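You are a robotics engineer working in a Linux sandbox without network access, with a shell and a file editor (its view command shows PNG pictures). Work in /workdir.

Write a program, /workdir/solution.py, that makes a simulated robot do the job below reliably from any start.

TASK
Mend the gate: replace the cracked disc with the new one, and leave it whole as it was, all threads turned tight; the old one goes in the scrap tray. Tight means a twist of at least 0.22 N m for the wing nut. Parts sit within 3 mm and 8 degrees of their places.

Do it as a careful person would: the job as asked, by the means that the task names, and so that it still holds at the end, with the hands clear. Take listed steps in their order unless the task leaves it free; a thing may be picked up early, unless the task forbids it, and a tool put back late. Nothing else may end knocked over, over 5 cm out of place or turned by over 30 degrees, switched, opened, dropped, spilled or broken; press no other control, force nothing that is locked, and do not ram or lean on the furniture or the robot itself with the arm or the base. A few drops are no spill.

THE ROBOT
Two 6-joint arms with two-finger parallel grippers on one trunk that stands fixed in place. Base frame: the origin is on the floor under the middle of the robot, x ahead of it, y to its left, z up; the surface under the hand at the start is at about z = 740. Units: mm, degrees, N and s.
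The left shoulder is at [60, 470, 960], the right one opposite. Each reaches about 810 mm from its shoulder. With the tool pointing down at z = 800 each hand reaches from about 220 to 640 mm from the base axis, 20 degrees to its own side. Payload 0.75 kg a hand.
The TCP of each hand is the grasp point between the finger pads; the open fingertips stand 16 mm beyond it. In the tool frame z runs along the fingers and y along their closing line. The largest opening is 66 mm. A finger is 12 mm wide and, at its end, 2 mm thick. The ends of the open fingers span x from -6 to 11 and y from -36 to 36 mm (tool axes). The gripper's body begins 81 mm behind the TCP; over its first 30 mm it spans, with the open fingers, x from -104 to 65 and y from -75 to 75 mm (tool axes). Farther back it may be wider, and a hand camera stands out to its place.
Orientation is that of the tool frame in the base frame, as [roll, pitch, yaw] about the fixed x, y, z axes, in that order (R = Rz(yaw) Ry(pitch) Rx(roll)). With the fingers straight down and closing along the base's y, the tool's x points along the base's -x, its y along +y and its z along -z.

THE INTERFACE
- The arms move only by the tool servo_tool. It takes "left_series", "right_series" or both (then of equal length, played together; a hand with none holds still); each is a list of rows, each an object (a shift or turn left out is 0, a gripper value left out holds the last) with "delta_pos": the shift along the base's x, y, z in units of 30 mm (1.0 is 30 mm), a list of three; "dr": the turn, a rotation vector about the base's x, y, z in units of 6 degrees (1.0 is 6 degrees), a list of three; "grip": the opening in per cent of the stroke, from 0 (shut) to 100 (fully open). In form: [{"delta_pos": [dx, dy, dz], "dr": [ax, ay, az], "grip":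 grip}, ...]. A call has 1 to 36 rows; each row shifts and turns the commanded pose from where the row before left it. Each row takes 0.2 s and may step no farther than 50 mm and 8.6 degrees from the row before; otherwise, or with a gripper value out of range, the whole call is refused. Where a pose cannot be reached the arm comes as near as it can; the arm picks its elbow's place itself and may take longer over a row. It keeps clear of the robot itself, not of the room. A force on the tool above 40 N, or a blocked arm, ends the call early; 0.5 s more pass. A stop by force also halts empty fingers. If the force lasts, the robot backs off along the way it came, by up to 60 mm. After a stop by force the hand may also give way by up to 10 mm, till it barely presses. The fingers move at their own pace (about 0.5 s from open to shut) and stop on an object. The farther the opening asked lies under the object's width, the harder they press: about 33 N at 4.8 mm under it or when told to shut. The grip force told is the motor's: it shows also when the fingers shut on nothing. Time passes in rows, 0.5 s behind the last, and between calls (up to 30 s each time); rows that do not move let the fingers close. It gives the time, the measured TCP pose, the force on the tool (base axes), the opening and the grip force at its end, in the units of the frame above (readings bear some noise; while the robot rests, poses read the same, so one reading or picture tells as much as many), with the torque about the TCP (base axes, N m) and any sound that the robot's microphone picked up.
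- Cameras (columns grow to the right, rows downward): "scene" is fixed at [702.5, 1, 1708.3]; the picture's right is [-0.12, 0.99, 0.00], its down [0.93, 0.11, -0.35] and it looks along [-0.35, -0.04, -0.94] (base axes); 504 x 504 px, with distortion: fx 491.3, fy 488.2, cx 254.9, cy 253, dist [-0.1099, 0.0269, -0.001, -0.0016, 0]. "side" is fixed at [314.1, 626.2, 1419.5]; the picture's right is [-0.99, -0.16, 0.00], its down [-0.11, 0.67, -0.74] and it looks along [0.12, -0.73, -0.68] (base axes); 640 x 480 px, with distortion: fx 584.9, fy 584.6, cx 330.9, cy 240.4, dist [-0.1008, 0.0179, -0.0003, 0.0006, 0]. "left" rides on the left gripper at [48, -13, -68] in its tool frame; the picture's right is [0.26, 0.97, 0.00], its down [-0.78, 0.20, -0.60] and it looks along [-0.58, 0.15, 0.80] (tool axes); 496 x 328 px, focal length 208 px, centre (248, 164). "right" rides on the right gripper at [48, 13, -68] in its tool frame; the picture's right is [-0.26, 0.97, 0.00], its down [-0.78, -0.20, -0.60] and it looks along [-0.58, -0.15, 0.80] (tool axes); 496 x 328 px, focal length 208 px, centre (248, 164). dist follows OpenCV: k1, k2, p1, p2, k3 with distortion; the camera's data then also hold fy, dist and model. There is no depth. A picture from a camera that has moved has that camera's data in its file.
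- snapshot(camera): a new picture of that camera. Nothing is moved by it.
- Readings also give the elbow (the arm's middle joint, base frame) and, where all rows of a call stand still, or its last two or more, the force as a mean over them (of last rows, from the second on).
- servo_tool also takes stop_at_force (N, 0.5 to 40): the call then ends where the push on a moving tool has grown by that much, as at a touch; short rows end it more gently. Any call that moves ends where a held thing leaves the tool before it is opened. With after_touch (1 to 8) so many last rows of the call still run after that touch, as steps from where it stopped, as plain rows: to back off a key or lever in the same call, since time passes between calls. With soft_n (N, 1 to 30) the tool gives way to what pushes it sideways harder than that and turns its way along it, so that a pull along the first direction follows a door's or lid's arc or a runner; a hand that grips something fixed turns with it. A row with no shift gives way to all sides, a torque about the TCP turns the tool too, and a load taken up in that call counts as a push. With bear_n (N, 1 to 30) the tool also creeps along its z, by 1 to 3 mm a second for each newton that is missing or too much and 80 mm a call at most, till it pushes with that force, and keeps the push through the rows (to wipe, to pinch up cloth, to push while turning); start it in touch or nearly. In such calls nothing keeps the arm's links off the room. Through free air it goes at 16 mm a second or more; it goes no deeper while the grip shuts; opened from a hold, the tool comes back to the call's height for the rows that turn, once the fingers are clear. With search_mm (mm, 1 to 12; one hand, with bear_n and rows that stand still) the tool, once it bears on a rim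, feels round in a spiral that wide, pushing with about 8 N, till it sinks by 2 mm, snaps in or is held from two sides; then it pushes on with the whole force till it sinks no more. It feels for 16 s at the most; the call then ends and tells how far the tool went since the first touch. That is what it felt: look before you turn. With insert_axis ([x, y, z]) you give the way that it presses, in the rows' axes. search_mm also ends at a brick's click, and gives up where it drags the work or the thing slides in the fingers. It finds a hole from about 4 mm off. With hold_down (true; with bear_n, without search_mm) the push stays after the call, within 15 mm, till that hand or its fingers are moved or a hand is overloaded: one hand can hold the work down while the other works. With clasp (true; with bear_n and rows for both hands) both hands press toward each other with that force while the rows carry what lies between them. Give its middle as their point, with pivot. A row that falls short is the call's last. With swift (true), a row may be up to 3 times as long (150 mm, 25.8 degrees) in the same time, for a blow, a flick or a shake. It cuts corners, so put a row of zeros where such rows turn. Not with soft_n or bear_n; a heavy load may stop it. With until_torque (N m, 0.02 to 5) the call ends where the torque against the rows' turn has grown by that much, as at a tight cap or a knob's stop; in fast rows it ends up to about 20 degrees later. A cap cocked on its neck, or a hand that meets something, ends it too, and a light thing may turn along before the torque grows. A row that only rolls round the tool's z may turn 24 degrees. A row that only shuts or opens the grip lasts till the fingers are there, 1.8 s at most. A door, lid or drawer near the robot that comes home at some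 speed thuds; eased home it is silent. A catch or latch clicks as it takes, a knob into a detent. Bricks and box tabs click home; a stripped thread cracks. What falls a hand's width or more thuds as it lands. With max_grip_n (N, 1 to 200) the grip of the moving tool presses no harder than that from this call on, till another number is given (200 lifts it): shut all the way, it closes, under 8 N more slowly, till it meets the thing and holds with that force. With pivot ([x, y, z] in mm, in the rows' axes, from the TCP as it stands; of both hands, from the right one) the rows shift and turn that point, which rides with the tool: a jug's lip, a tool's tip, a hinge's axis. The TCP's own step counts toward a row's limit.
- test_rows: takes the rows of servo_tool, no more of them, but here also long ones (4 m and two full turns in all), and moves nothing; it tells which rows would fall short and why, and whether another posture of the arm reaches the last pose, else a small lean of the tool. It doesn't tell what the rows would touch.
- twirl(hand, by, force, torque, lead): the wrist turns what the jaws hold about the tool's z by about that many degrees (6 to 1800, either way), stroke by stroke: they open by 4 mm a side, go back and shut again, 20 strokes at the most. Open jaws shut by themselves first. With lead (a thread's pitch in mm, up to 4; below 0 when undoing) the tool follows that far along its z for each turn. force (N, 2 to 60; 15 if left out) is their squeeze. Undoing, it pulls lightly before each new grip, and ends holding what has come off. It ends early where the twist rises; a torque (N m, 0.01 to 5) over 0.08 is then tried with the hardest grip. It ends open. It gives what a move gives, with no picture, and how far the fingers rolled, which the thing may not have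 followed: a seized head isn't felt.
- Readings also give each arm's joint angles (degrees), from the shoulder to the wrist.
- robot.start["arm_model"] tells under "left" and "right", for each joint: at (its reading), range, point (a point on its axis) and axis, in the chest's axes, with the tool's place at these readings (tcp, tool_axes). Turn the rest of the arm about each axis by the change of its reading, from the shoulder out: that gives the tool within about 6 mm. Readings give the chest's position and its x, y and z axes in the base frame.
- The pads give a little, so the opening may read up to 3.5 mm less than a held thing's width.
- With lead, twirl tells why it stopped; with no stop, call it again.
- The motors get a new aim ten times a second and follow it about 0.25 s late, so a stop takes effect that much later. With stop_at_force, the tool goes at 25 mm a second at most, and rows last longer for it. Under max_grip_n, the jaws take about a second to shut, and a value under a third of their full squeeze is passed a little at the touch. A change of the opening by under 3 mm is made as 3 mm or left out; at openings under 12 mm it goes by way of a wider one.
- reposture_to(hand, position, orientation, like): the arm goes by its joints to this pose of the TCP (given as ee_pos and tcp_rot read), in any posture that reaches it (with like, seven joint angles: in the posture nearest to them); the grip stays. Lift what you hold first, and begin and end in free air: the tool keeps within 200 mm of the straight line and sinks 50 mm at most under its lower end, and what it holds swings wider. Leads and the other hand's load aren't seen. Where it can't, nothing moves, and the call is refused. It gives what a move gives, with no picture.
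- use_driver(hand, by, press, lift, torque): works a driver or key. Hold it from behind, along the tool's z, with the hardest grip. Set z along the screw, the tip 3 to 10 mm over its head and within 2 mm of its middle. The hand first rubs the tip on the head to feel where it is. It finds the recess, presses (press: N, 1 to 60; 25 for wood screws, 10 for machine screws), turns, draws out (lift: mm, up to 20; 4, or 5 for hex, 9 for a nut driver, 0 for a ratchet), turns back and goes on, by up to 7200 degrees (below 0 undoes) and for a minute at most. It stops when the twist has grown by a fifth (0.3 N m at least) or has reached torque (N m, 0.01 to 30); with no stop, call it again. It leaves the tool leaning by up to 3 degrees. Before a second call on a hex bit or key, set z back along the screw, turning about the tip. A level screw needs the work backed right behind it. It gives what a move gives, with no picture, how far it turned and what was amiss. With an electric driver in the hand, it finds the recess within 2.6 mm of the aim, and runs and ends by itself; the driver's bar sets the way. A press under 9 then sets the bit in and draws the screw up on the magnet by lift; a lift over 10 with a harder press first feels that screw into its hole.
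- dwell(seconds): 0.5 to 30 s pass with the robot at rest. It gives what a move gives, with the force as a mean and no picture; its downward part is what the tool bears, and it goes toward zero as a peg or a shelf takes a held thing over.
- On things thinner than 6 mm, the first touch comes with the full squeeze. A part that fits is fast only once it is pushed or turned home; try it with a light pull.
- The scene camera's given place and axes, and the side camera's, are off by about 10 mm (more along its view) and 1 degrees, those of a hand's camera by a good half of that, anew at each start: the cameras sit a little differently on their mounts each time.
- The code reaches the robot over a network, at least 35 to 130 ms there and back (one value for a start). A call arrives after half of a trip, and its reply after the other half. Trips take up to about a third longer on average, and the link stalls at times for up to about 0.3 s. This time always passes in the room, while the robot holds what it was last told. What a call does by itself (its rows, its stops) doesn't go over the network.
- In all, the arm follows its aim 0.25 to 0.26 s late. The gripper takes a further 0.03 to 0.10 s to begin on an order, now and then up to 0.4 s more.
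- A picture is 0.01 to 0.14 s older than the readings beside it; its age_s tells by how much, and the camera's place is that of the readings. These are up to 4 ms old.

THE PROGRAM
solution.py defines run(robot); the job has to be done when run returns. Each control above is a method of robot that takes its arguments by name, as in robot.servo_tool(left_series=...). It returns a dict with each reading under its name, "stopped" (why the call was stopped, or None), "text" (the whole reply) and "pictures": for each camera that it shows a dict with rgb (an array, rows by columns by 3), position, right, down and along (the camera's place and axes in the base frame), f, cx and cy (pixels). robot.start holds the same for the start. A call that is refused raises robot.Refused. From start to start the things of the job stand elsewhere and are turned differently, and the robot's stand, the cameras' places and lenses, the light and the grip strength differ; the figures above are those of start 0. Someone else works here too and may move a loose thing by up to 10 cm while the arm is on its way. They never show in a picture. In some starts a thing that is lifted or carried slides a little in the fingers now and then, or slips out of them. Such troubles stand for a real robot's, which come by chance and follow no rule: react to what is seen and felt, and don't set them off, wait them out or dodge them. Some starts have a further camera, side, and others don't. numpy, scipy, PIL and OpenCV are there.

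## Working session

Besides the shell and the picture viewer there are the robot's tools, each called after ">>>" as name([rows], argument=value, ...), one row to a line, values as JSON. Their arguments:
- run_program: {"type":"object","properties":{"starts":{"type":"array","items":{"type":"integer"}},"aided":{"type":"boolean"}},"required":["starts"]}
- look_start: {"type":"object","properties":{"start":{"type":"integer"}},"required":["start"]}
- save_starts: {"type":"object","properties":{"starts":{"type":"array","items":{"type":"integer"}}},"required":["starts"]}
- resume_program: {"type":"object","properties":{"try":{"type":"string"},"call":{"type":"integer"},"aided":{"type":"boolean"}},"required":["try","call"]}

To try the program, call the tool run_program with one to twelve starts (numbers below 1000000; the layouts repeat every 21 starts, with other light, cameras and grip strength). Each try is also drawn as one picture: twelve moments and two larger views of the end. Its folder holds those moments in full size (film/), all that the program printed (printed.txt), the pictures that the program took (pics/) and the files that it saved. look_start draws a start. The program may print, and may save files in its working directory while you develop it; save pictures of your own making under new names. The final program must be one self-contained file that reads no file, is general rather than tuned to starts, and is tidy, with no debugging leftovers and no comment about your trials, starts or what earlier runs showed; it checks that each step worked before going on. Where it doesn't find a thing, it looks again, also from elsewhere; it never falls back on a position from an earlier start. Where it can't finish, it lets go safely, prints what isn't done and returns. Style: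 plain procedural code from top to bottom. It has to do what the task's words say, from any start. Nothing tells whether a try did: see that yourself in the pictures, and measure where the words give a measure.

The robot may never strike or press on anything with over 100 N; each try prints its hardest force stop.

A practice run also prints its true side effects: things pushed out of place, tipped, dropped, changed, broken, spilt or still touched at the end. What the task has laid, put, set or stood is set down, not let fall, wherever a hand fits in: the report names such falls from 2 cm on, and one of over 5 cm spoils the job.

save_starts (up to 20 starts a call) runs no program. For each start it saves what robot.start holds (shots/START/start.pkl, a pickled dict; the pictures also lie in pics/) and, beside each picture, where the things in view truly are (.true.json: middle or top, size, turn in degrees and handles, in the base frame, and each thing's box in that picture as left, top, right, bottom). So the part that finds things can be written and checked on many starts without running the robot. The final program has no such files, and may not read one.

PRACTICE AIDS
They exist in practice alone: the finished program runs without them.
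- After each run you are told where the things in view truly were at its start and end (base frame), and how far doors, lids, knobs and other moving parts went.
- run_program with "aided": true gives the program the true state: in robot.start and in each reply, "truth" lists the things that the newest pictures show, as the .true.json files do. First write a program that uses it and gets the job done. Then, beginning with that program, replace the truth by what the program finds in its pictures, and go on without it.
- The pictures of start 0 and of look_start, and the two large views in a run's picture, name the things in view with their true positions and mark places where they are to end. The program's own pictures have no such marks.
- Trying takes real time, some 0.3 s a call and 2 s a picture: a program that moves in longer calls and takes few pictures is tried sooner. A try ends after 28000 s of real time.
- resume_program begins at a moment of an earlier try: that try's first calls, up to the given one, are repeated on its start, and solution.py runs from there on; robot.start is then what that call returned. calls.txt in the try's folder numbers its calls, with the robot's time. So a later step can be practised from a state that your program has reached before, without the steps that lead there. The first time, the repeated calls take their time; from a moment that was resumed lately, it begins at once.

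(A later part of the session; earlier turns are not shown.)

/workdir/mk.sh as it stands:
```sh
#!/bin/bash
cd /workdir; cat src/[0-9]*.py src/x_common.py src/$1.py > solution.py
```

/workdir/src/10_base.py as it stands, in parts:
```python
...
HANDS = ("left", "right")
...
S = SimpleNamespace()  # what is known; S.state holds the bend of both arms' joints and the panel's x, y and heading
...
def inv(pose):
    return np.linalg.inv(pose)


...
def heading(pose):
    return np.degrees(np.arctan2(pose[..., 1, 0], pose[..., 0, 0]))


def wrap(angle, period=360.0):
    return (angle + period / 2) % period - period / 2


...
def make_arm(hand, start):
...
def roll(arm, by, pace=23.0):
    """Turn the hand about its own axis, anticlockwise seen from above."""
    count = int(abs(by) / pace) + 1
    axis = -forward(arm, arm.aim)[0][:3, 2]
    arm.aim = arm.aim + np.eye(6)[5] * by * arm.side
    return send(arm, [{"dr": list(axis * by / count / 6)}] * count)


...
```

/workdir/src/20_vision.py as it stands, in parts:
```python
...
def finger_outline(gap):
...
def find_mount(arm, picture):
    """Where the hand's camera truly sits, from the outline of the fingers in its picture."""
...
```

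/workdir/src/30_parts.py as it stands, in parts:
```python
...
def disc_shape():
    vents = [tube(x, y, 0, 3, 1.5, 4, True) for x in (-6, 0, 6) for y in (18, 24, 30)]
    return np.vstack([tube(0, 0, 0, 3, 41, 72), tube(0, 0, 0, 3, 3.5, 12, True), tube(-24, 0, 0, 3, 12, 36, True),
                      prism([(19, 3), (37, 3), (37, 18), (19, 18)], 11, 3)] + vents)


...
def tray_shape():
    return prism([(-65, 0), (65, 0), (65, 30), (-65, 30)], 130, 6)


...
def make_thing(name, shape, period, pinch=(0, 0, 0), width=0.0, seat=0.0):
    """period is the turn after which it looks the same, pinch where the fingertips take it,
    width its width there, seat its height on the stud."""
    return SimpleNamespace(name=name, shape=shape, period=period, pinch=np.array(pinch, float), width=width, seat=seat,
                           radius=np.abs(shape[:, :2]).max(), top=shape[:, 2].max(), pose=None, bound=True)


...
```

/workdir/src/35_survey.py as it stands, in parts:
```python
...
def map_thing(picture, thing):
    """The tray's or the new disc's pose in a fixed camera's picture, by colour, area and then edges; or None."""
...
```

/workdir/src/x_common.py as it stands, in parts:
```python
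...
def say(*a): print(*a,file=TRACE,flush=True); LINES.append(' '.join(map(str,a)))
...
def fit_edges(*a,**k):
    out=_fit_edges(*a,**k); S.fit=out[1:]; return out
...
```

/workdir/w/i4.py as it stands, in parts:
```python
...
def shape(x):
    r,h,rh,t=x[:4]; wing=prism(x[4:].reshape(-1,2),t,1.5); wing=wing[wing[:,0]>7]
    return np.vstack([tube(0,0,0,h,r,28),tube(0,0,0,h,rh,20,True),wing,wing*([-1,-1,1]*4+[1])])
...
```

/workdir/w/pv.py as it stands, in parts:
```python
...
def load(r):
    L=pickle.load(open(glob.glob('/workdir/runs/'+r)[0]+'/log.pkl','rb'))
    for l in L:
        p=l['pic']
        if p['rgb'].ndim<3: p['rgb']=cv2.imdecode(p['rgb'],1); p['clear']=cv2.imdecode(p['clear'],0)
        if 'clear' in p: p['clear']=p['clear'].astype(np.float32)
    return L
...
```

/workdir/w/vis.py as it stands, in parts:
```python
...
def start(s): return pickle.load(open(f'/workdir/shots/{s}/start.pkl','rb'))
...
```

>>> run_program(starts=[112,113,114,115,116,117,118,119,120,121,122,123], aided=true)

```text
start 112: the program ran to its end; ended at 865 s after 768 calls; force stops 0; side effects: none; picture: runs/044_start112/film.png
truly, at the start (base frame, mm): nuc end panel middle [454.0, -112.0, 763.0], turned -89.0 degrees; new disc middle [504.0, 154.0, 749.0], turned 70.0 degrees; spacer middle [454.0, -31.0, 768.0], turned -89.0 degrees; wing nut middle [454.0, -31.0, 786.0], turned -89.0 degrees; cracked disc middle [454.0, -31.0, 766.0], turned -89.0 degrees; scrap top [475.0, -345.0, 744.0], turned -90.0 degrees; scrap tray middle [475.0, -345.0, 755.0], turned -90.0 degrees
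truly, at the end (base frame, mm): nuc end panel middle [445.0, -110.0, 763.0], turned -96.0 degrees; new disc middle [454.0, -29.0, 766.0], turned -96.0 degrees; spacer middle [455.0, -30.0, 768.0], turned -91.0 degrees; wing nut middle [454.0, -29.0, 786.0], turned -103.0 degrees; cracked disc middle [475.0, -344.0, 753.0], turned -75.0 degrees; scrap top [475.0, -345.0, 744.0], turned -90.0 degrees; honey section middle [370.0, -715.0, 794.0], turned -88.0 degrees; scrap tray middle [475.0, -345.0, 755.0], turned -90.0 degrees; honey section middle [458.0, -719.0, 794.0], turned -91.0 degrees; honey section middle [546.0, -715.0, 794.0], turned -89.0 degrees; honey section middle [634.0, -719.0, 794.0], turned -92.0 degrees
The gate is mended.
make_trip=9 survey=1 find_panel=3 line_up=3 [3.3 3.8 4.5 5.1]

start 113: the program ran to its end; ended at 728 s after 648 calls; force stops 0; side effects: none; picture: runs/044_start113/film.png
truly, at the start (base frame, mm): nuc end panel middle [337.0, -76.0, 763.0], turned -100.0 degrees; new disc middle [535.0, 66.0, 749.0], turned -5.0 degrees; spacer middle [351.0, 3.0, 768.0], turned -100.0 degrees; wing nut middle [351.0, 3.0, 786.0], turned -100.0 degrees; cracked disc middle [351.0, 3.0, 766.0], turned -100.0 degrees; scrap top [375.0, -395.0, 744.0], turned -90.0 degrees; scrap tray middle [375.0, -395.0, 755.0], turned -90.0 degrees; entrance gate leaflet middle [744.0, -170.0, 873.0], turned -94.0 degrees
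truly, at the end (base frame, mm): nuc end panel middle [334.0, -82.0, 763.0], turned -98.0 degrees; new disc middle [346.0, -2.0, 766.0], turned -98.0 degrees; spacer middle [346.0, -1.0, 768.0], turned -122.0 degrees; wing nut middle [346.0, -2.0, 786.0], turned 77.0 degrees; cracked disc middle [379.0, -397.0, 753.0], turned -89.0 degrees; scrap top [375.0, -395.0, 744.0], turned -90.0 degrees; scrap tray middle [375.0, -395.0, 755.0], turned -90.0 degrees; honey section middle [358.0, -769.0, 794.0], turned -91.0 degrees; honey section middle [270.0, -765.0, 794.0], turned -88.0 degrees; honey section middle [446.0, -765.0, 794.0], turned -89.0 degrees; honey section middle [534.0, -769.0, 794.0], turned -92.0 degrees
The gate is mended.
make_trip=10 survey=1 find_panel=4 line_up=3 [2.3 2.9 3.8 4.0]

start 114: the program ran to its end; ended at 806 s after 700 calls; force stops 0; side effects: none; picture: runs/044_start114/film.png
truly, at the start (base frame, mm): nuc end panel middle [483.0, -158.0, 763.0], turned -88.0 degrees; new disc middle [533.0, 101.0, 749.0], turned 146.0 degrees; spacer middle [481.0, -77.0, 768.0], turned -88.0 degrees; wing nut middle [481.0, -77.0, 786.0], turned -88.0 degrees; cracked disc middle [481.0, -77.0, 766.0], turned -88.0 degrees; scrap top [525.0, -395.0, 744.0], turned -90.0 degrees; scrap tray middle [525.0, -395.0, 755.0], turned -90.0 degrees; entrance gate leaflet middle [762.0, -168.0, 873.0], turned -78.0 degrees
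truly, at the end (base frame, mm): nuc end panel middle [471.0, -154.0, 763.0], turned -89.0 degrees; new disc middle [470.0, -74.0, 766.0], turned -89.0 degrees; spacer middle [470.0, -73.0, 768.0], turned -103.0 degrees; wing nut middle [470.0, -73.0, 786.0], turned -84.0 degrees; cracked disc middle [529.0, -396.0, 753.0], turned -76.0 degrees; scrap top [525.0, -395.0, 744.0], turned -90.0 degrees; scrap tray middle [525.0, -395.0, 755.0], turned -90.0 degrees; honey section middle [420.0, -765.0, 794.0], turned -88.0 degrees; honey section middle [508.0, -769.0, 794.0], turned -91.0 degrees; honey section middle [596.0, -765.0, 794.0], turned -89.0 degrees
The gate is mended.
make_trip=10 survey=1 find_panel=3 line_up=3 [2.6 3.5 4.6 5.5]

start 115: the program ran to its end; ended at 740 s after 636 calls; force stops 0; side effects: none; picture: runs/044_start115/film.png
truly, at the start (base frame, mm): nuc end panel middle [392.0, -62.0, 763.0], turned -81.0 degrees; new disc middle [429.0, 149.0, 749.0], turned -103.0 degrees; spacer middle [380.0, 18.0, 768.0], turned -81.0 degrees; wing nut middle [380.0, 18.0, 786.0], turned -81.0 degrees; cracked disc middle [380.0, 18.0, 766.0], turned -81.0 degrees; scrap top [375.0, -345.0, 744.0], turned -90.0 degrees; scrap tray middle [375.0, -345.0, 755.0], turned -90.0 degrees; entrance gate leaflet middle [733.0, -7.0, 873.0], turned -98.0 degrees
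truly, at the end (base frame, mm): nuc end panel middle [394.0, -51.0, 763.0], turned -81.0 degrees; new disc middle [381.0, 29.0, 766.0], turned -80.0 degrees; spacer middle [381.0, 29.0, 768.0], turned -81.0 degrees; wing nut middle [381.0, 29.0, 786.0], turned -72.0 degrees; cracked disc middle [377.0, -345.0, 753.0], turned -60.0 degrees; scrap top [375.0, -345.0, 744.0], turned -90.0 degrees; scrap tray middle [375.0, -345.0, 755.0], turned -90.0 degrees; honey section middle [358.0, -719.0, 794.0], turned -91.0 degrees; honey section middle [270.0, -715.0, 794.0], turned -88.0 degrees; honey section middle [446.0, -715.0, 794.0], turned -89.0 degrees
The gate is mended.
make_trip=8 survey=1 find_panel=3 line_up=3 [1.6 2.8 4.2 4.4]

start 116: the program ran to its end; ended at 800 s after 662 calls; force stops 0; side effects: none; picture: runs/044_start116/film.png
truly, at the start (base frame, mm): nuc end panel middle [372.0, -118.0, 763.0], turned -95.0 degrees; new disc middle [571.0, 71.0, 749.0], turned 44.0 degrees; spacer middle [379.0, -37.0, 768.0], turned -95.0 degrees; wing nut middle [379.0, -37.0, 786.0], turned -95.0 degrees; cracked disc middle [379.0, -37.0, 766.0], turned -95.0 degrees; scrap top [425.0, -345.0, 744.0], turned -90.0 degrees; scrap tray middle [425.0, -345.0, 755.0], turned -90.0 degrees
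truly, at the end (base frame, mm): nuc end panel middle [370.0, -134.0, 763.0], turned -93.0 degrees; new disc middle [373.0, -52.0, 766.0], turned -92.0 degrees; spacer middle [374.0, -52.0, 768.0], turned -124.0 degrees; wing nut middle [374.0, -53.0, 786.0], turned 66.0 degrees; cracked disc middle [427.0, -346.0, 753.0], turned -75.0 degrees; scrap top [425.0, -345.0, 744.0], turned -90.0 degrees; scrap tray middle [425.0, -345.0, 755.0], turned -90.0 degrees; honey section middle [320.0, -715.0, 794.0], turned -88.0 degrees; honey section middle [408.0, -719.0, 794.0], turned -91.0 degrees; honey section middle [496.0, -715.0, 794.0], turned -89.0 degrees; honey section middle [584.0, -719.0, 794.0], turned -92.0 degrees
The gate is mended.
make_trip=10 survey=1 find_panel=3 line_up=3 [3.4 3.6 4.9 4.6]

start 117: the program ran to its end; ended at 734 s after 654 calls; force stops 0; side effects: none; picture: runs/044_start117/film.png
truly, at the start (base frame, mm): nuc end panel middle [411.0, 60.0, 763.0], turned -95.0 degrees; new disc middle [509.0, 262.0, 749.0], turned -4.0 degrees; spacer middle [418.0, 140.0, 768.0], turned -95.0 degrees; wing nut middle [418.0, 140.0, 786.0], turned -95.0 degrees; cracked disc middle [418.0, 140.0, 766.0], turned -95.0 degrees; scrap top [425.0, -195.0, 744.0], turned -90.0 degrees; scrap tray middle [425.0, -195.0, 755.0], turned -90.0 degrees
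truly, at the end (base frame, mm): nuc end panel middle [410.0, 59.0, 763.0], turned -95.0 degrees; new disc middle [417.0, 139.0, 766.0], turned -96.0 degrees; spacer middle [417.0, 140.0, 768.0], turned -89.0 degrees; wing nut middle [417.0, 140.0, 786.0], turned -93.0 degrees; cracked disc middle [427.0, -196.0, 753.0], turned -60.0 degrees; scrap top [425.0, -195.0, 744.0], turned -90.0 degrees; honey section middle [320.0, -565.0, 794.0], turned -88.0 degrees; honey section middle [408.0, -569.0, 794.0], turned -91.0 degrees; honey section middle [496.0, -565.0, 794.0], turned -89.0 degrees; honey section middle [584.0, -569.0, 794.0], turned -92.0 degrees; scrap tray middle [425.0, -195.0, 755.0], turned -90.0 degrees; section crate middle [496.0, -790.0, 777.0], turned -90.0 degrees
The gate is mended.
make_trip=9 survey=1 find_panel=3 line_up=3 [2.8 3.2 4.4 5.6]

start 118: the program ran to its end; ended at 817 s after 715 calls; force stops 0; side effects: none; picture: runs/044_start118/film.png
truly, at the start (base frame, mm): nuc end panel middle [488.0, 24.0, 763.0], turned -81.0 degrees; new disc middle [514.0, 288.0, 749.0], turned -102.0 degrees; spacer middle [475.0, 104.0, 768.0], turned -81.0 degrees; wing nut middle [475.0, 104.0, 786.0], turned -81.0 degrees; cracked disc middle [475.0, 104.0, 766.0], turned -81.0 degrees; scrap top [425.0, -245.0, 744.0], turned -90.0 degrees; scrap tray middle [425.0, -245.0, 755.0], turned -90.0 degrees
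truly, at the end (base frame, mm): nuc end panel middle [485.0, 30.0, 763.0], turned -80.0 degrees; new disc middle [471.0, 110.0, 766.0], turned -81.0 degrees; spacer middle [472.0, 109.0, 768.0], turned -83.0 degrees; wing nut middle [471.0, 110.0, 786.0], turned -80.0 degrees; cracked disc middle [426.0, -244.0, 753.0], turned -60.0 degrees; scrap top [425.0, -245.0, 744.0], turned -90.0 degrees; honey section middle [320.0, -615.0, 794.0], turned -88.0 degrees; honey section middle [408.0, -619.0, 794.0], turned -91.0 degrees; honey section middle [496.0, -615.0, 794.0], turned -89.0 degrees; honey section middle [584.0, -619.0, 794.0], turned -92.0 degrees; scrap tray middle [425.0, -245.0, 755.0], turned -90.0 degrees
The gate is mended.
make_trip=9 survey=1 find_panel=3 line_up=3 [2.6 3.2 5.1 5.7]

start 119: the program ran to its end; ended at 30 s after 19 calls; force stops 0; side effects: none; picture: runs/044_start119/film.png
truly, at the start (base frame, mm): nuc end panel middle [358.0, 6.0, 763.0], turned -96.0 degrees; new disc middle [399.0, 227.0, 749.0], turned -51.0 degrees; spacer middle [367.0, 86.0, 768.0], turned -96.0 degrees; wing nut middle [367.0, 86.0, 786.0], turned -96.0 degrees; cracked disc middle [367.0, 86.0, 766.0], turned -96.0 degrees; scrap top [375.0, -345.0, 744.0], turned -90.0 degrees; scrap tray middle [375.0, -345.0, 755.0], turned -90.0 degrees
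truly, at the end (base frame, mm): nuc end panel middle [358.0, 6.0, 763.0], turned -96.0 degrees; new disc middle [399.0, 227.0, 749.0], turned -51.0 degrees; spacer middle [367.0, 86.0, 768.0], turned -96.0 degrees; wing nut middle [367.0, 86.0, 786.0], turned -96.0 degrees; cracked disc middle [367.0, 86.0, 766.0], turned -96.0 degrees; scrap top [375.0, -345.0, 744.0], turned -90.0 degrees; scrap tray middle [375.0, -345.0, 755.0], turned -90.0 degrees; honey section middle [358.0, -719.0, 794.0], turned -91.0 degrees; honey section middle [270.0, -715.0, 794.0], turned -88.0 degrees; honey section middle [446.0, -715.0, 794.0], turned -89.0 degrees; honey section middle [534.0, -719.0, 794.0], turned -92.0 degrees
Stopped: the hand's camera does not show the panel
Not done: the cracked disc is not in the tray; the gate is not closed and tight; the new disc is not fitted
survey=2 find_panel=1 []

start 120: the program ran to its end; ended at 745 s after 648 calls; force stops 0; side effects: none; picture: runs/044_start120/film.png
truly, at the start (base frame, mm): nuc end panel middle [421.0, -50.0, 763.0], turned -84.0 degrees; new disc middle [570.0, 177.0, 749.0], turned 108.0 degrees; spacer middle [412.0, 31.0, 768.0], turned -84.0 degrees; wing nut middle [412.0, 31.0, 786.0], turned -84.0 degrees; cracked disc middle [412.0, 31.0, 766.0], turned -84.0 degrees; scrap top [425.0, -295.0, 744.0], turned -90.0 degrees; scrap tray middle [425.0, -295.0, 755.0], turned -90.0 degrees
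truly, at the end (base frame, mm): nuc end panel middle [431.0, -51.0, 763.0], turned -83.0 degrees; new disc middle [421.0, 29.0, 766.0], turned -83.0 degrees; spacer middle [421.0, 30.0, 768.0], turned -94.0 degrees; wing nut middle [421.0, 30.0, 786.0], turned -74.0 degrees; cracked disc middle [425.0, -295.0, 753.0], turned -60.0 degrees; scrap top [425.0, -295.0, 744.0], turned -90.0 degrees; honey section middle [320.0, -665.0, 794.0], turned -88.0 degrees; honey section middle [408.0, -669.0, 794.0], turned -91.0 degrees; honey section middle [496.0, -665.0, 794.0], turned -89.0 degrees; scrap tray middle [425.0, -295.0, 755.0], turned -90.0 degrees; honey section middle [584.0, -669.0, 794.0], turned -92.0 degrees
The gate is mended.
make_trip=8 survey=1 find_panel=3 line_up=3 [2.2 3.4 4.2 4.4]

start 121: the program ran to its end; ended at 819 s after 716 calls; force stops 0; side effects: none; picture: runs/044_start121/film.png
truly, at the start (base frame, mm): nuc end panel middle [473.0, -140.0, 763.0], turned -98.0 degrees; new disc middle [460.0, 132.0, 749.0], turned 32.0 degrees; spacer middle [485.0, -60.0, 768.0], turned -98.0 degrees; wing nut middle [485.0, -60.0, 786.0], turned -98.0 degrees; cracked disc middle [485.0, -60.0, 766.0], turned -98.0 degrees; scrap top [475.0, -395.0, 744.0], turned -90.0 degrees; scrap tray middle [475.0, -395.0, 755.0], turned -90.0 degrees
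truly, at the end (base frame, mm): nuc end panel middle [469.0, -142.0, 763.0], turned -95.0 degrees; new disc middle [476.0, -61.0, 766.0], turned -95.0 degrees; spacer middle [476.0, -62.0, 768.0], turned -103.0 degrees; wing nut middle [476.0, -62.0, 786.0], turned 82.0 degrees; cracked disc middle [478.0, -397.0, 753.0], turned -90.0 degrees; scrap top [475.0, -395.0, 744.0], turned -90.0 degrees; scrap tray middle [475.0, -395.0, 755.0], turned -90.0 degrees; honey section middle [370.0, -765.0, 794.0], turned -88.0 degrees; honey section middle [458.0, -769.0, 794.0], turned -91.0 degrees; honey section middle [546.0, -765.0, 794.0], turned -89.0 degrees
The gate is mended.
make_trip=9 survey=1 find_panel=3 line_up=3 [1.9 3.2 4.3 4.9]

start 122: the program ran to its end; ended at 768 s after 681 calls; force stops 0; side effects: none; picture: runs/044_start122/film.png
truly, at the start (base frame, mm): nuc end panel middle [429.0, -39.0, 763.0], turned -70.0 degrees; new disc middle [671.0, 187.0, 749.0], turned -59.0 degrees; spacer middle [401.0, 37.0, 768.0], turned -70.0 degrees; wing nut middle [401.0, 37.0, 786.0], turned -70.0 degrees; cracked disc middle [401.0, 37.0, 766.0], turned -70.0 degrees; scrap top [425.0, -295.0, 744.0], turned -90.0 degrees; scrap tray middle [425.0, -295.0, 755.0], turned -90.0 degrees
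truly, at the end (base frame, mm): nuc end panel middle [436.0, -37.0, 763.0], turned -68.0 degrees; new disc middle [406.0, 38.0, 766.0], turned -71.0 degrees; spacer middle [406.0, 39.0, 768.0], turned -75.0 degrees; wing nut middle [406.0, 39.0, 786.0], turned -60.0 degrees; cracked disc middle [426.0, -295.0, 753.0], turned -61.0 degrees; scrap top [425.0, -295.0, 744.0], turned -90.0 degrees; honey section middle [320.0, -665.0, 794.0], turned -88.0 degrees; honey section middle [408.0, -669.0, 794.0], turned -91.0 degrees; honey section middle [496.0, -665.0, 794.0], turned -89.0 degrees; scrap tray middle [425.0, -295.0, 755.0], turned -90.0 degrees; honey section middle [584.0, -669.0, 794.0], turned -92.0 degrees
The gate is mended.
make_trip=9 survey=1 find_panel=3 line_up=3 [2.2 3.5 4.3 4.3]

start 123: the program ran to its end; ended at 773 s after 679 calls; force stops 0; side effects: none; picture: runs/044_start123/film.png
truly, at the start (base frame, mm): nuc end panel middle [409.0, -24.0, 763.0], turned -95.0 degrees; new disc middle [411.0, 173.0, 749.0], turned -98.0 degrees; spacer middle [415.0, 57.0, 768.0], turned -95.0 degrees; wing nut middle [415.0, 57.0, 786.0], turned -95.0 degrees; cracked disc middle [415.0, 57.0, 766.0], turned -95.0 degrees; scrap top [425.0, -245.0, 744.0], turned -90.0 degrees; scrap tray middle [425.0, -245.0, 755.0], turned -90.0 degrees
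truly, at the end (base frame, mm): nuc end panel middle [412.0, -21.0, 763.0], turned -92.0 degrees; new disc middle [415.0, 59.0, 766.0], turned -92.0 degrees; spacer middle [415.0, 59.0, 768.0], turned -89.0 degrees; wing nut middle [414.0, 60.0, 786.0], turned -87.0 degrees; cracked disc middle [421.0, -250.0, 753.0], turned -60.0 degrees; scrap top [425.0, -245.0, 744.0], turned -90.0 degrees; honey section middle [320.0, -615.0, 794.0], turned -88.0 degrees; honey section middle [408.0, -619.0, 794.0], turned -91.0 degrees; honey section middle [496.0, -615.0, 794.0], turned -89.0 degrees; scrap tray middle [425.0, -245.0, 755.0], turned -90.0 degrees; honey section middle [584.0, -619.0, 794.0], turned -92.0 degrees
The gate is mended.
make_trip=8 FAIL=2 survey=1 find_panel=3 line_up=3 [2.1 3.1 3.9 4.9]
```

```bash
cd /workdir && sed 's/  */ /g' runs/044_start119/trace.txt | head -24 | cut -c1-140; ls runs/044_start119/pics | tr '\n' ' '; python -c "
import cv2,numpy as np,glob
fs=[f for f in sorted(glob.glob('runs/044_start119/pics/*.png')) if '000' not in f]
print(fs)
ims=[cv2.resize(cv2.imread(f),(496,400)) if 'scene' in f else cv2.copyMakeBorder(cv2.imread(f),0,72,0,0,0) for f in fs[:4]]
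cv2.imwrite('w/m.png',np.vstack([np.hstack(ims[:2]),np.hstack(ims[2:4])]))"
```

```text
== survey
 2 #1 swing_to l [331.3 478.5 226.4] tilt [-0.7 -0.1] yaw 180 gap 66.0 Fz 2.5 Tz 0.04 
 4 #2 swing_to r [331.9 -479.2 226.1] tilt [-0.7 0.2] yaw 180 gap 66.0 Fz 1.9 Tz -0.03 
== put_aside wing nut
== find_panel left
 8 #4 swing_to l [49.3 -23.5 149.0] tilt [0.7 -0.9] yaw -142 gap 66.0 Fz -2.5 Tz -0.01 
 watch 0 NO (41, 316) [351.1 -3.5 -96.1] TW 358 6 740 y-96 t0
 12 #7 travel l [44.1 10.1 146.6] tilt [0.1 -0.3] yaw 168 gap 66.0 Fz -1.7 Tz 0.07 
 watch 1 NO (23, 320) [351.1 -3.5 -96.1] TW 358 6 740 y-96 t0
 18 #10 travel l [78.4 -39.2 137.5] tilt [-0.1 0.2] yaw -92 gap 66.0 Fz -2.5 Tz -0.01 
 watch 2 NO (52, 296) [351.1 -3.5 -96.1] TW 358 6 740 y-96 t0
== survey
 20 #12 swing_to l [-396.9 -70.5 226.1] tilt [-0.6 -0.1] yaw -84 gap 66.0 Fz 2.5 Tz 0.04 
 23 #14 swing_to l [49.6 -23.4 149.1] tilt [0.6 -0.8] yaw -142 gap 66.0 Fz -2.3 Tz 0.01 
 watch 3 NO (33, 327) [351.1 -3.5 -96.1] TW 358 6 740 y-96 t0
 27 #17 travel l [43.9 7.8 141.1] tilt [-0.1 -0.1] yaw 168 gap 66.0 Fz -3.1 Tz 0.0 
 watch 4 NO (22, 326) [351.1 -3.5 -96.1] TW 358 6 740 y-96 t0
Traceback (most recent call last):
 File "solution.py", line 1687, in mend
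 try: _mend(todo)
 ~~~~~^^^^^^
 File "solution.py", line 1556, in mend
 put_aside(S.nut)
 ~~~~~~~~~^^^^^^^
000_left.json 000_left.png 000_right.json 000_right.png 000_scene.json 000_scene.png 000_side.json 000_side.png 003_scene.json 003_scene.png 005_left.json 005_left.png 009_left.json 009_left.png 013_left.json 013_left.png 015_scene.json 015_scene.png 017_left.json 017_left.png 021_left.json 021_left.png ['runs/044_start119/pics/003_scene.png', 'runs/044_start119/pics/005_left.png', 'runs/044_start119/pics/009_left.png', 'runs/044_start119/pics/013_left.png', 'runs/044_start119/pics/015_scene.png', 'runs/044_start119/pics/017_left.png', 'runs/044_start119/pics/021_left.png']
```

View /workdir/w/m.png

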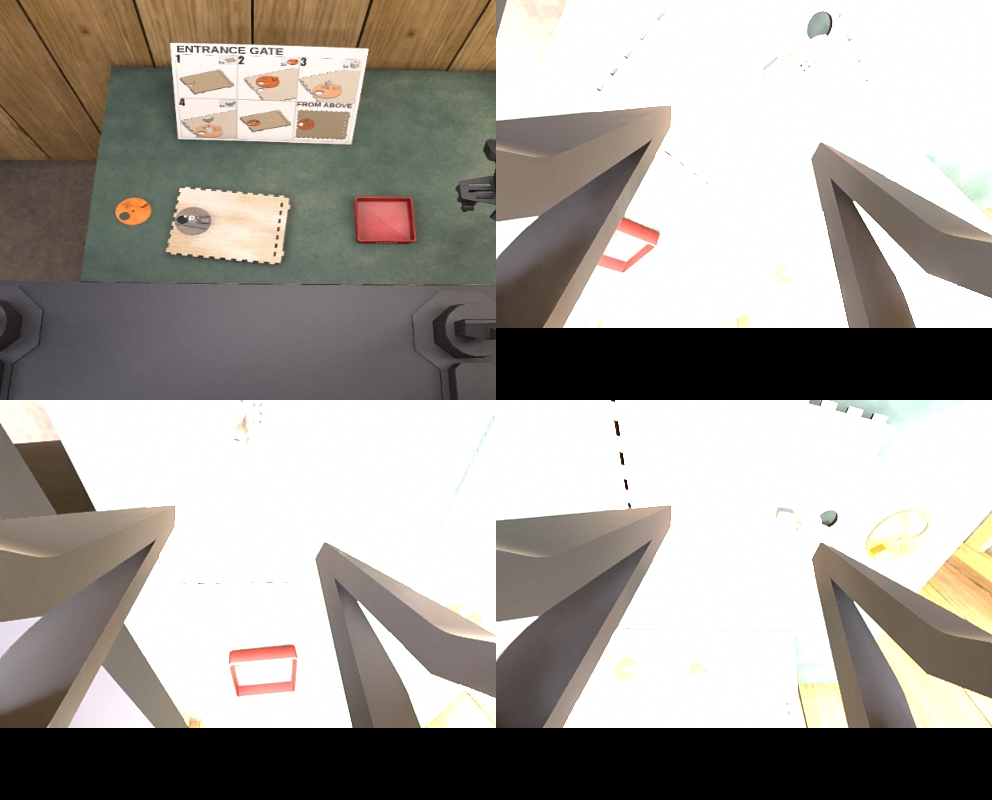

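```bash
cd /workdir && python -c "
import cv2,numpy as np,glob
d='runs/044_start119/pics/'
a=[cv2.imread(d+f) for f in ('000_left.png','000_right.png','017_left.png','021_left.png')]
cv2.imwrite('w/m.png',np.vstack([np.hstack(a[:2]),np.hstack(a[2:])]))"; cat runs/044_start119/pics/005_left.json; echo; python - <<'E'
import cv2,numpy as np,glob
rows=[]
for d in sorted(glob.glob('/workdir/runs/0[2-4]*_start*')):
    for h in ('left','right'):
        fs=sorted(glob.glob(d+'/pics/*_%s.png'%h))
        if len(fs)<3: continue
        ims=[cv2.imread(f) for f in fs[:3]]
        rows.append((np.mean(ims[1].min(2)>=250),d.split('/')[-1],h,ims[0].mean(),np.mean(ims[0].min(2)>=250),ims[1].mean(),np.median(ims[1][230:300,20:60])))
rows.sort(reverse=True)
for r in rows[:14]+rows[len(rows)//2:len(rows)//2+2]+rows[-2:]: print('%.2f %s %s start mean %.0f sat %.2f; first mean %.0f finger %.0f'%r)
print(len(rows))
E
```

```text
{"position": [293.6, 65.9, 988.6], "right": [0.6894, 0.7244, -0.0023], "down": [0.5738, -0.5442, 0.6121], "along": [0.4421, -0.4232, -0.7908], "f": 208.3, "cx": 248.0, "cy": 164.0, "age_s": 0.092}
0.69 044_start119 left start mean 210 sat 0.47; first mean 216 finger 87
0.11 023_start6 left start mean 109 sat 0.08; first mean 143 finger 23
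0.11 026_start29 left start mean 117 sat 0.07; first mean 139 finger 23
0.08 027_start30 left start mean 106 sat 0.05; first mean 115 finger 14
0.06 033_start30 left start mean 106 sat 0.05; first mean 113 finger 13
0.05 040_start54 right start mean 124 sat 0.05; first mean 119 finger 28
0.05 023_start7 left start mean 92 sat 0.00; first mean 111 finger 14
0.05 044_start121 left start mean 109 sat 0.04; first mean 117 finger 20
0.05 027_start36 left start mean 104 sat 0.05; first mean 120 finger 15
0.05 029_start36 left start mean 104 sat 0.05; first mean 120 finger 15
0.04 034_start51 left start mean 91 sat 0.01; first mean 99 finger 15
0.03 043_start103 left start mean 102 sat 0.02; first mean 130 finger 15
0.03 024_start16 left start mean 96 sat 0.00; first mean 112 finger 10
0.03 043_start111 right start mean 114 sat 0.04; first mean 118 finger 32
0.00 044_start114 right start mean 81 sat 0.00; first mean 97 finger 145
0.00 044_start114 left start mean 88 sat 0.01; first mean 90 finger 13
0.00 020_start10 right start mean 78 sat 0.00; first mean 70 finger 24
0.00 020_start1 right start mean 97 sat 0.00; first mean 76 finger 45
274
```

View /workdir/w/m.png

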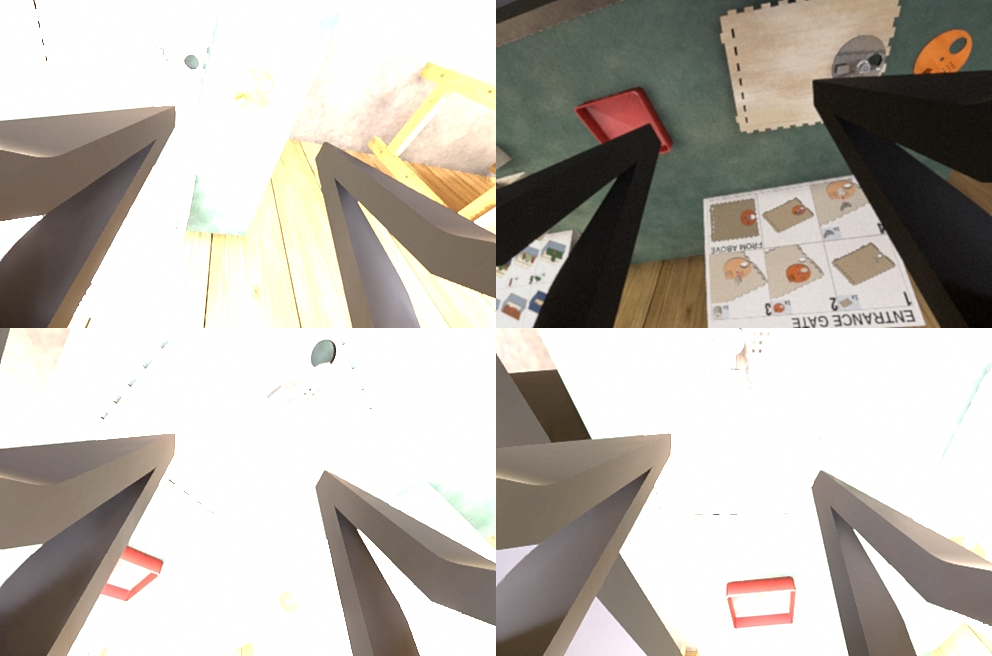

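>>> save_starts(starts=[119,2000,2001,2002,2003,2004,2005,2006,2007,2008,2009,2010,2011,2012,2013,2014,2015,2016,2017,2018])

```text
shots/119: start.pkl, pics/000_scene.true.json, pics/000_right.true.json, pics/000_left.true.json, pics/000_side.true.json
shots/2000: start.pkl, pics/000_scene.true.json, pics/000_right.true.json, pics/000_left.true.json, pics/000_side.true.json
shots/2001: start.pkl, pics/000_scene.true.json, pics/000_right.true.json, pics/000_left.true.json, pics/000_side.true.json
shots/2002: start.pkl, pics/000_scene.true.json, pics/000_right.true.json, pics/000_left.true.json, pics/000_side.true.json
shots/2003: start.pkl, pics/000_scene.true.json, pics/000_right.true.json, pics/000_left.true.json, pics/000_side.true.json
shots/2004: start.pkl, pics/000_scene.true.json, pics/000_right.true.json, pics/000_left.true.json, pics/000_side.true.json
shots/2005: start.pkl, pics/000_scene.true.json, pics/000_right.true.json, pics/000_left.true.json, pics/000_side.true.json
shots/2006: start.pkl, pics/000_scene.true.json, pics/000_right.true.json, pics/000_left.true.json, pics/000_side.true.json
shots/2007: start.pkl, pics/000_scene.true.json, pics/000_right.true.json, pics/000_left.true.json, pics/000_side.true.json
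shots/2008: start.pkl, pics/000_scene.true.json, pics/000_right.true.json, pics/000_left.true.json, pics/000_side.true.json
shots/2009: start.pkl, pics/000_scene.true.json, pics/000_right.true.json, pics/000_left.true.json, pics/000_side.true.json
shots/2010: start.pkl, pics/000_scene.true.json, pics/000_right.true.json, pics/000_left.true.json, pics/000_side.true.json
shots/2011: start.pkl, pics/000_scene.true.json, pics/000_right.true.json, pics/000_left.true.json, pics/000_side.true.json
shots/2012: start.pkl, pics/000_scene.true.json, pics/000_right.true.json, pics/000_left.true.json, pics/000_side.true.json
shots/2013: start.pkl, pics/000_scene.true.json, pics/000_right.true.json, pics/000_left.true.json, pics/000_side.true.json
shots/2014: start.pkl, pics/000_scene.true.json, pics/000_right.true.json, pics/000_left.true.json, pics/000_side.true.json
shots/2015: start.pkl, pics/000_scene.true.json, pics/000_right.true.json, pics/000_left.true.json, pics/000_side.true.json
shots/2016: start.pkl, pics/000_scene.true.json, pics/000_right.true.json, pics/000_left.true.json, pics/000_side.true.json
shots/2017: start.pkl, pics/000_scene.true.json, pics/000_right.true.json, pics/000_left.true.json, pics/000_side.true.json
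shots/2018: start.pkl, pics/000_scene.true.json, pics/000_right.true.json, pics/000_left.true.json, pics/000_side.true.json
```

```bash
cd /workdir && cat > w/expo.py <<'E'
import pickle,glob,numpy as np,sys
rows=[]
for f in sorted(glob.glob('/workdir/shots/*/start.pkl'),key=lambda s:int(s.split('/')[-2])):
    s=pickle.load(open(f,'rb'))
    for n,p in s['pictures'].items():
        im=p['rgb']; rows.append((im.mean(),np.mean(im.min(2)>=250),f.split('/')[-2],n))
for n in ('left','right','scene','side'):
    r=sorted([x for x in rows if x[3]==n],reverse=True)
    print(n,len(r),' '.join('%s:%.0f/%.2f'%(x[2],x[0],x[1]) for x in r[:5]),'...',' '.join('%s:%.0f'%(x[2],x[0]) for x in r[-4:]))
E
python w/expo.py; python - <<'E'
import pickle,numpy as np
for k in (119,14,35):
    s=pickle.load(open('/workdir/shots/%d/start.pkl'%k,'rb'))
    print(k,s['left_ee_pos'],s['left_joint angles'],s['pictures']['left']['position'],s['pictures']['scene']['position'], s['pictures'].get('side',{}).get('position'))
E
```

```text
left 60 119:210/0.47 29:117/0.07 6:109/0.08 30:106/0.05 2003:105/0.03 ... 12:73 0:73 19:71 31:70
right 60 2015:125/0.07 20:116/0.04 2010:115/0.01 2006:114/0.00 6:114/0.02 ... 14:78 18:76 5:72 2004:71
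scene 60 2011:116/0.04 119:112/0.00 20:110/0.01 31:109/0.00 2007:109/0.01 ... 2014:82 2000:81 22:80 2010:79
side 60 2015:118/0.03 34:116/0.05 2008:115/0.04 2002:115/0.03 119:111/0.03 ... 2010:86 31:86 4:85 2004:83
119 [308.8, 173.8, 1073.9] [49.9, 5.8, 0.0, 80.1, 0.0, 94.7, 49.8] [ 260.8  161.1 1141.6] [ -32.5  -59.9 2032. ] [ -62.7  519.1 1854.8]
14 [319.0, 155.0, 1059.8] [50.6, 9.9, 0.0, 77.4, 0.0, 93.4, 50.5] [ 272.   140.9 1127.2] [ 209.2 -199.  1717.8] [  77.5 -723.5 1328.8]
35 [263.9, 121.1, 1084.5] [59.7, 9.6, 0.0, 73.0, 0.0, 98.0, 59.6] [ 216.8  108.7 1152.2] [ 107.3 -221.4 1693.7] [ 243.5  603.7 1402.5]
```

>>> save_starts(starts=[31020,31021,31022,31023,31024,31025,31026,31027,31028,31029,31030,31031,31032,31033,31034,31035,31036,31037,31038,31039])

```text
shots/31020: start.pkl, pics/000_scene.true.json, pics/000_right.true.json, pics/000_left.true.json, pics/000_side.true.json
shots/31021: start.pkl, pics/000_scene.true.json, pics/000_right.true.json, pics/000_left.true.json, pics/000_side.true.json
shots/31022: start.pkl, pics/000_scene.true.json, pics/000_right.true.json, pics/000_left.true.json, pics/000_side.true.json
shots/31023: start.pkl, pics/000_scene.true.json, pics/000_right.true.json, pics/000_left.true.json, pics/000_side.true.json
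shots/31024: start.pkl, pics/000_scene.true.json, pics/000_right.true.json, pics/000_left.true.json, pics/000_side.true.json
shots/31025: start.pkl, pics/000_scene.true.json, pics/000_right.true.json, pics/000_left.true.json, pics/000_side.true.json
shots/31026: start.pkl, pics/000_scene.true.json, pics/000_right.true.json, pics/000_left.true.json, pics/000_side.true.json
shots/31027: start.pkl, pics/000_scene.true.json, pics/000_right.true.json, pics/000_left.true.json, pics/000_side.true.json
shots/31028: start.pkl, pics/000_scene.true.json, pics/000_right.true.json, pics/000_left.true.json, pics/000_side.true.json
shots/31029: start.pkl, pics/000_scene.true.json, pics/000_right.true.json, pics/000_left.true.json, pics/000_side.true.json
shots/31030: start.pkl, pics/000_scene.true.json, pics/000_right.true.json, pics/000_left.true.json, pics/000_side.true.json
shots/31031: start.pkl, pics/000_scene.true.json, pics/000_right.true.json, pics/000_left.true.json, pics/000_side.true.json
shots/31032: start.pkl, pics/000_scene.true.json, pics/000_right.true.json, pics/000_left.true.json, pics/000_side.true.json
shots/31033: start.pkl, pics/000_scene.true.json, pics/000_right.true.json, pics/000_left.true.json, pics/000_side.true.json
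shots/31034: start.pkl, pics/000_scene.true.json, pics/000_right.true.json, pics/000_left.true.json, pics/000_side.true.json
shots/31035: start.pkl, pics/000_scene.true.json, pics/000_right.true.json, pics/000_left.true.json, pics/000_side.true.json
shots/31036: start.pkl, pics/000_scene.true.json, pics/000_right.true.json, pics/000_left.true.json, pics/000_side.true.json
shots/31037: start.pkl, pics/000_scene.true.json, pics/000_right.true.json, pics/000_left.true.json, pics/000_side.true.json
shots/31038: start.pkl, pics/000_scene.true.json, pics/000_right.true.json, pics/000_left.true.json, pics/000_side.true.json
shots/31039: start.pkl, pics/000_scene.true.json, pics/000_right.true.json, pics/000_left.true.json, pics/000_side.true.json
```

>>> save_starts(starts=[52040,52041,52042,52043,52044,52045,52046,52047,52048,52049,52050,52051,52052,52053,52054,52055,52056,52057,52058,52059])

```text
shots/52040: start.pkl, pics/000_scene.true.json, pics/000_right.true.json, pics/000_left.true.json, pics/000_side.true.json
shots/52041: start.pkl, pics/000_scene.true.json, pics/000_right.true.json, pics/000_left.true.json, pics/000_side.true.json
shots/52042: start.pkl, pics/000_scene.true.json, pics/000_right.true.json, pics/000_left.true.json, pics/000_side.true.json
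shots/52043: start.pkl, pics/000_scene.true.json, pics/000_right.true.json, pics/000_left.true.json, pics/000_side.true.json
shots/52044: start.pkl, pics/000_scene.true.json, pics/000_right.true.json, pics/000_left.true.json, pics/000_side.true.json
shots/52045: start.pkl, pics/000_scene.true.json, pics/000_right.true.json, pics/000_left.true.json, pics/000_side.true.json
shots/52046: start.pkl, pics/000_scene.true.json, pics/000_right.true.json, pics/000_left.true.json, pics/000_side.true.json
shots/52047: start.pkl, pics/000_scene.true.json, pics/000_right.true.json, pics/000_left.true.json, pics/000_side.true.json
shots/52048: start.pkl, pics/000_scene.true.json, pics/000_right.true.json, pics/000_left.true.json, pics/000_side.true.json
shots/52049: start.pkl, pics/000_scene.true.json, pics/000_right.true.json, pics/000_left.true.json, pics/000_side.true.json
shots/52050: start.pkl, pics/000_scene.true.json, pics/000_right.true.json, pics/000_left.true.json, pics/000_side.true.json
shots/52051: start.pkl, pics/000_scene.true.json, pics/000_right.true.json, pics/000_left.true.json, pics/000_side.true.json
shots/52052: start.pkl, pics/000_scene.true.json, pics/000_right.true.json, pics/000_left.true.json, pics/000_side.true.json
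shots/52053: start.pkl, pics/000_scene.true.json, pics/000_right.true.json, pics/000_left.true.json, pics/000_side.true.json
shots/52054: start.pkl, pics/000_scene.true.json, pics/000_right.true.json, pics/000_left.true.json, pics/000_side.true.json
shots/52055: start.pkl, pics/000_scene.true.json, pics/000_right.true.json, pics/000_left.true.json, pics/000_side.true.json
shots/52056: start.pkl, pics/000_scene.true.json, pics/000_right.true.json, pics/000_left.true.json, pics/000_side.true.json
shots/52057: start.pkl, pics/000_scene.true.json, pics/000_right.true.json, pics/000_left.true.json, pics/000_side.true.json
shots/52058: start.pkl, pics/000_scene.true.json, pics/000_right.true.json, pics/000_left.true.json, pics/000_side.true.json
shots/52059: start.pkl, pics/000_scene.true.json, pics/000_right.true.json, pics/000_left.true.json, pics/000_side.true.json
```

>>> save_starts(starts=[73060,73061,73062,73063,73064,73065,73066,73067,73068,73069,73070,73071,73072,73073,73074,73075,73076,73077,73078,73079])

```text
shots/73060: start.pkl, pics/000_scene.true.json, pics/000_right.true.json, pics/000_left.true.json, pics/000_side.true.json
shots/73061: start.pkl, pics/000_scene.true.json, pics/000_right.true.json, pics/000_left.true.json, pics/000_side.true.json
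shots/73062: start.pkl, pics/000_scene.true.json, pics/000_right.true.json, pics/000_left.true.json, pics/000_side.true.json
shots/73063: start.pkl, pics/000_scene.true.json, pics/000_right.true.json, pics/000_left.true.json, pics/000_side.true.json
shots/73064: start.pkl, pics/000_scene.true.json, pics/000_right.true.json, pics/000_left.true.json, pics/000_side.true.json
shots/73065: start.pkl, pics/000_scene.true.json, pics/000_right.true.json, pics/000_left.true.json, pics/000_side.true.json
shots/73066: start.pkl, pics/000_scene.true.json, pics/000_right.true.json, pics/000_left.true.json, pics/000_side.true.json
shots/73067: start.pkl, pics/000_scene.true.json, pics/000_right.true.json, pics/000_left.true.json, pics/000_side.true.json
shots/73068: start.pkl, pics/000_scene.true.json, pics/000_right.true.json, pics/000_left.true.json, pics/000_side.true.json
shots/73069: start.pkl, pics/000_scene.true.json, pics/000_right.true.json, pics/000_left.true.json, pics/000_side.true.json
shots/73070: start.pkl, pics/000_scene.true.json, pics/000_right.true.json, pics/000_left.true.json, pics/000_side.true.json
shots/73071: start.pkl, pics/000_scene.true.json, pics/000_right.true.json, pics/000_left.true.json, pics/000_side.true.json
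shots/73072: start.pkl, pics/000_scene.true.json, pics/000_right.true.json, pics/000_left.true.json, pics/000_side.true.json
shots/73073: start.pkl, pics/000_scene.true.json, pics/000_right.true.json, pics/000_left.true.json, pics/000_side.true.json
shots/73074: start.pkl, pics/000_scene.true.json, pics/000_right.true.json, pics/000_left.true.json, pics/000_side.true.json
shots/73075: start.pkl, pics/000_scene.true.json, pics/000_right.true.json, pics/000_left.true.json, pics/000_side.true.json
shots/73076: start.pkl, pics/000_scene.true.json, pics/000_right.true.json, pics/000_left.true.json, pics/000_side.true.json
shots/73077: start.pkl, pics/000_scene.true.json, pics/000_right.true.json, pics/000_left.true.json, pics/000_side.true.json
shots/73078: start.pkl, pics/000_scene.true.json, pics/000_right.true.json, pics/000_left.true.json, pics/000_side.true.json
shots/73079: start.pkl, pics/000_scene.true.json, pics/000_right.true.json, pics/000_left.true.json, pics/000_side.true.json
```

>>> save_starts(starts=[94080,94081,94082,94083,94084,94085,94086,94087,94088,94089,94090,94091,94092,94093,94094,94095,94096,94097,94098,94099])

```text
shots/94080: start.pkl, pics/000_scene.true.json, pics/000_right.true.json, pics/000_left.true.json, pics/000_side.true.json
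shots/94081: start.pkl, pics/000_scene.true.json, pics/000_right.true.json, pics/000_left.true.json, pics/000_side.true.json
shots/94082: start.pkl, pics/000_scene.true.json, pics/000_right.true.json, pics/000_left.true.json, pics/000_side.true.json
shots/94083: start.pkl, pics/000_scene.true.json, pics/000_right.true.json, pics/000_left.true.json, pics/000_side.true.json
shots/94084: start.pkl, pics/000_scene.true.json, pics/000_right.true.json, pics/000_left.true.json, pics/000_side.true.json
shots/94085: start.pkl, pics/000_scene.true.json, pics/000_right.true.json, pics/000_left.true.json, pics/000_side.true.json
shots/94086: start.pkl, pics/000_scene.true.json, pics/000_right.true.json, pics/000_left.true.json, pics/000_side.true.json
shots/94087: start.pkl, pics/000_scene.true.json, pics/000_right.true.json, pics/000_left.true.json, pics/000_side.true.json
shots/94088: start.pkl, pics/000_scene.true.json, pics/000_right.true.json, pics/000_left.true.json, pics/000_side.true.json
shots/94089: start.pkl, pics/000_scene.true.json, pics/000_right.true.json, pics/000_left.true.json, pics/000_side.true.json
shots/94090: start.pkl, pics/000_scene.true.json, pics/000_right.true.json, pics/000_left.true.json, pics/000_side.true.json
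shots/94091: start.pkl, pics/000_scene.true.json, pics/000_right.true.json, pics/000_left.true.json, pics/000_side.true.json
shots/94092: start.pkl, pics/000_scene.true.json, pics/000_right.true.json, pics/000_left.true.json, pics/000_side.true.json
shots/94093: start.pkl, pics/000_scene.true.json, pics/000_right.true.json, pics/000_left.true.json, pics/000_side.true.json
shots/94094: start.pkl, pics/000_scene.true.json, pics/000_right.true.json, pics/000_left.true.json, pics/000_side.true.json
shots/94095: start.pkl, pics/000_scene.true.json, pics/000_right.true.json, pics/000_left.true.json, pics/000_side.true.json
shots/94096: start.pkl, pics/000_scene.true.json, pics/000_right.true.json, pics/000_left.true.json, pics/000_side.true.json
shots/94097: start.pkl, pics/000_scene.true.json, pics/000_right.true.json, pics/000_left.true.json, pics/000_side.true.json
shots/94098: start.pkl, pics/000_scene.true.json, pics/000_right.true.json, pics/000_left.true.json, pics/000_side.true.json
shots/94099: start.pkl, pics/000_scene.true.json, pics/000_right.true.json, pics/000_left.true.json, pics/000_side.true.json
```

```bash
cd /workdir && python w/expo.py; cat src/[0-9]*.py > w/prog.py; cat > w/q1.py <<'E'
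import pickle,glob,json,sys,numpy as np
import prog as P
from prog import *
S.tray=make_thing("scrap tray",tray_shape(),90); disc=make_thing("new disc",disc_shape(),360,(28,0,6),11)
fs=sorted(glob.glob('/workdir/shots/*/start.pkl'),key=lambda s:int(s.split('/')[-2]))
fs=[f for f in fs if int(f.split('/')[-2])>100][int(sys.argv[1])::2]
for f in fs:
    s=pickle.load(open(f,'rb')); k=f.split('/')[-2]; out=[]
    for h in HANDS:
        arm=make_arm(h,s); m=find_mount(arm,s['pictures'][h]); side=arm.side
        out.append('%s %.1f %.1f %.1f'%(h[0],*(m[:3,3]-(47.6,-12.6*side,-67.9))))
        g=s['pictures'][h]['rgb'].mean(2)
        _,a,n=fit_edges(s['pictures'][h],np.minimum(g,130),np.ones(g.shape,np.float32),inv(m),finger_outline(arm.gap),[.01]*6,(2,),4.0)
        out.append('%d/%d'%(a,n))
    for n in ('scene','side'):
        p=dict(s['pictures'][n]); p['clear']=np.ones(p['rgb'].shape[:2],np.float32)
        T=json.load(open(f.replace('start.pkl','pics/000_%s.true.json'%n))); T=T if isinstance(T,list) else T.get('things',T)
        T={t['name']:t for t in T}
        for th in (disc,S.tray):
            pose=map_thing(p,th); t=T.get(th.name)
            if pose is None: out.append('-' if t else '.')
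            elif not t: out.append('?')
            else: out.append('%.0f'%np.hypot(*(pose[:2,3]-t['centre'][:2]))+('(y%.0f)'%wrap(heading(pose)-t['yaw']) if th is disc and abs(wrap(heading(pose)-t['yaw']))>15 else ''))
    print(k,*out,flush=True)
E
cd w; export OMP_NUM_THREADS=1 OPENBLAS_NUM_THREADS=1; (timeout 560 python q1.py 0 > q1_0.txt 2>&1 &  timeout 560 python q1.py 1 > q1_1.txt 2>&1; wait); cat q1_0.txt q1_1.txt | wc -l; cat q1_0.txt q1_1.txt | awk '{split($6,a,"/");split($11,b,"/"); if (a[1]<60||b[1]<60||$0~/y|\?/||$12>35||$13>35||$14>40||$15>40) print}' | head -30; cat q1_0.txt q1_1.txt | awk '{for(i=12;i<=15;i++) if($i=="-") c[i]++} END{print c[12],c[13],c[14],c[15]}'
```

```text
left 140 119:210/0.47 29:117/0.07 52057:117/0.06 52055:110/0.03 6:109/0.08 ... 19:71 31:70 94081:70 52058:58
right 140 73073:130/0.07 2015:125/0.07 20:116/0.04 73074:116/0.02 2010:115/0.01 ... 31024:74 5:72 2004:71 94084:71
scene 140 73069:133/0.06 2011:116/0.04 94096:113/0.04 119:112/0.00 31034:111/0.01 ... 52051:79 2010:79 52056:78 52047:76
side 140 73061:120/0.07 2015:118/0.03 34:116/0.05 2008:115/0.04 31024:115/0.06 ... 73063:81 31039:79 94097:77 73067:76
100
119 l 2.1 8.0 20.3 2/76 r -12.0 1.3 5.4 75/76 7 - - 19
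2005 l 2.2 1.7 -8.0 76/76 r 0.4 2.4 -4.3 73/76 45(y-167) 42 11 -
2015 l 0.2 0.1 1.3 75/76 r 1.2 1.9 -11.9 76/76 9(y-90) 13 7 28
52054 l 3.2 2.0 -7.1 69/76 r -2.0 1.9 -9.8 76/76 28(y106) 29 2 10
94090 l 1.5 2.0 -3.3 76/76 r 1.3 -2.3 3.8 76/76 30(y-172) 20 13 -
31027 l -6.5 5.4 6.4 74/76 r -5.7 -3.4 3.0 74/76 20(y-77) - 2 2
73061 l -2.1 3.9 -3.7 75/76 r 8.1 3.5 -6.4 76/76 11 13 16 58
11 36 6 21
```

```bash
cd /workdir && cat > src/x14.py <<'E'


_ease=ease_out
EASED=[0]
def ease_out(arm):
    EASED[0]+=1
    if EASED[0]==3: say('   PROVOKE'); roll(arm,-24)
    _ease(arm)
_leave=leave_nut
def leave_nut(arm,sense):
    if sense==1 and EASED[0]==3:
        EASED[0]+=1; say('   PROVOKE2'); roll(arm,-30)
    _leave(arm,sense)
E
./mk.sh x14
```

```text
(no output)
```

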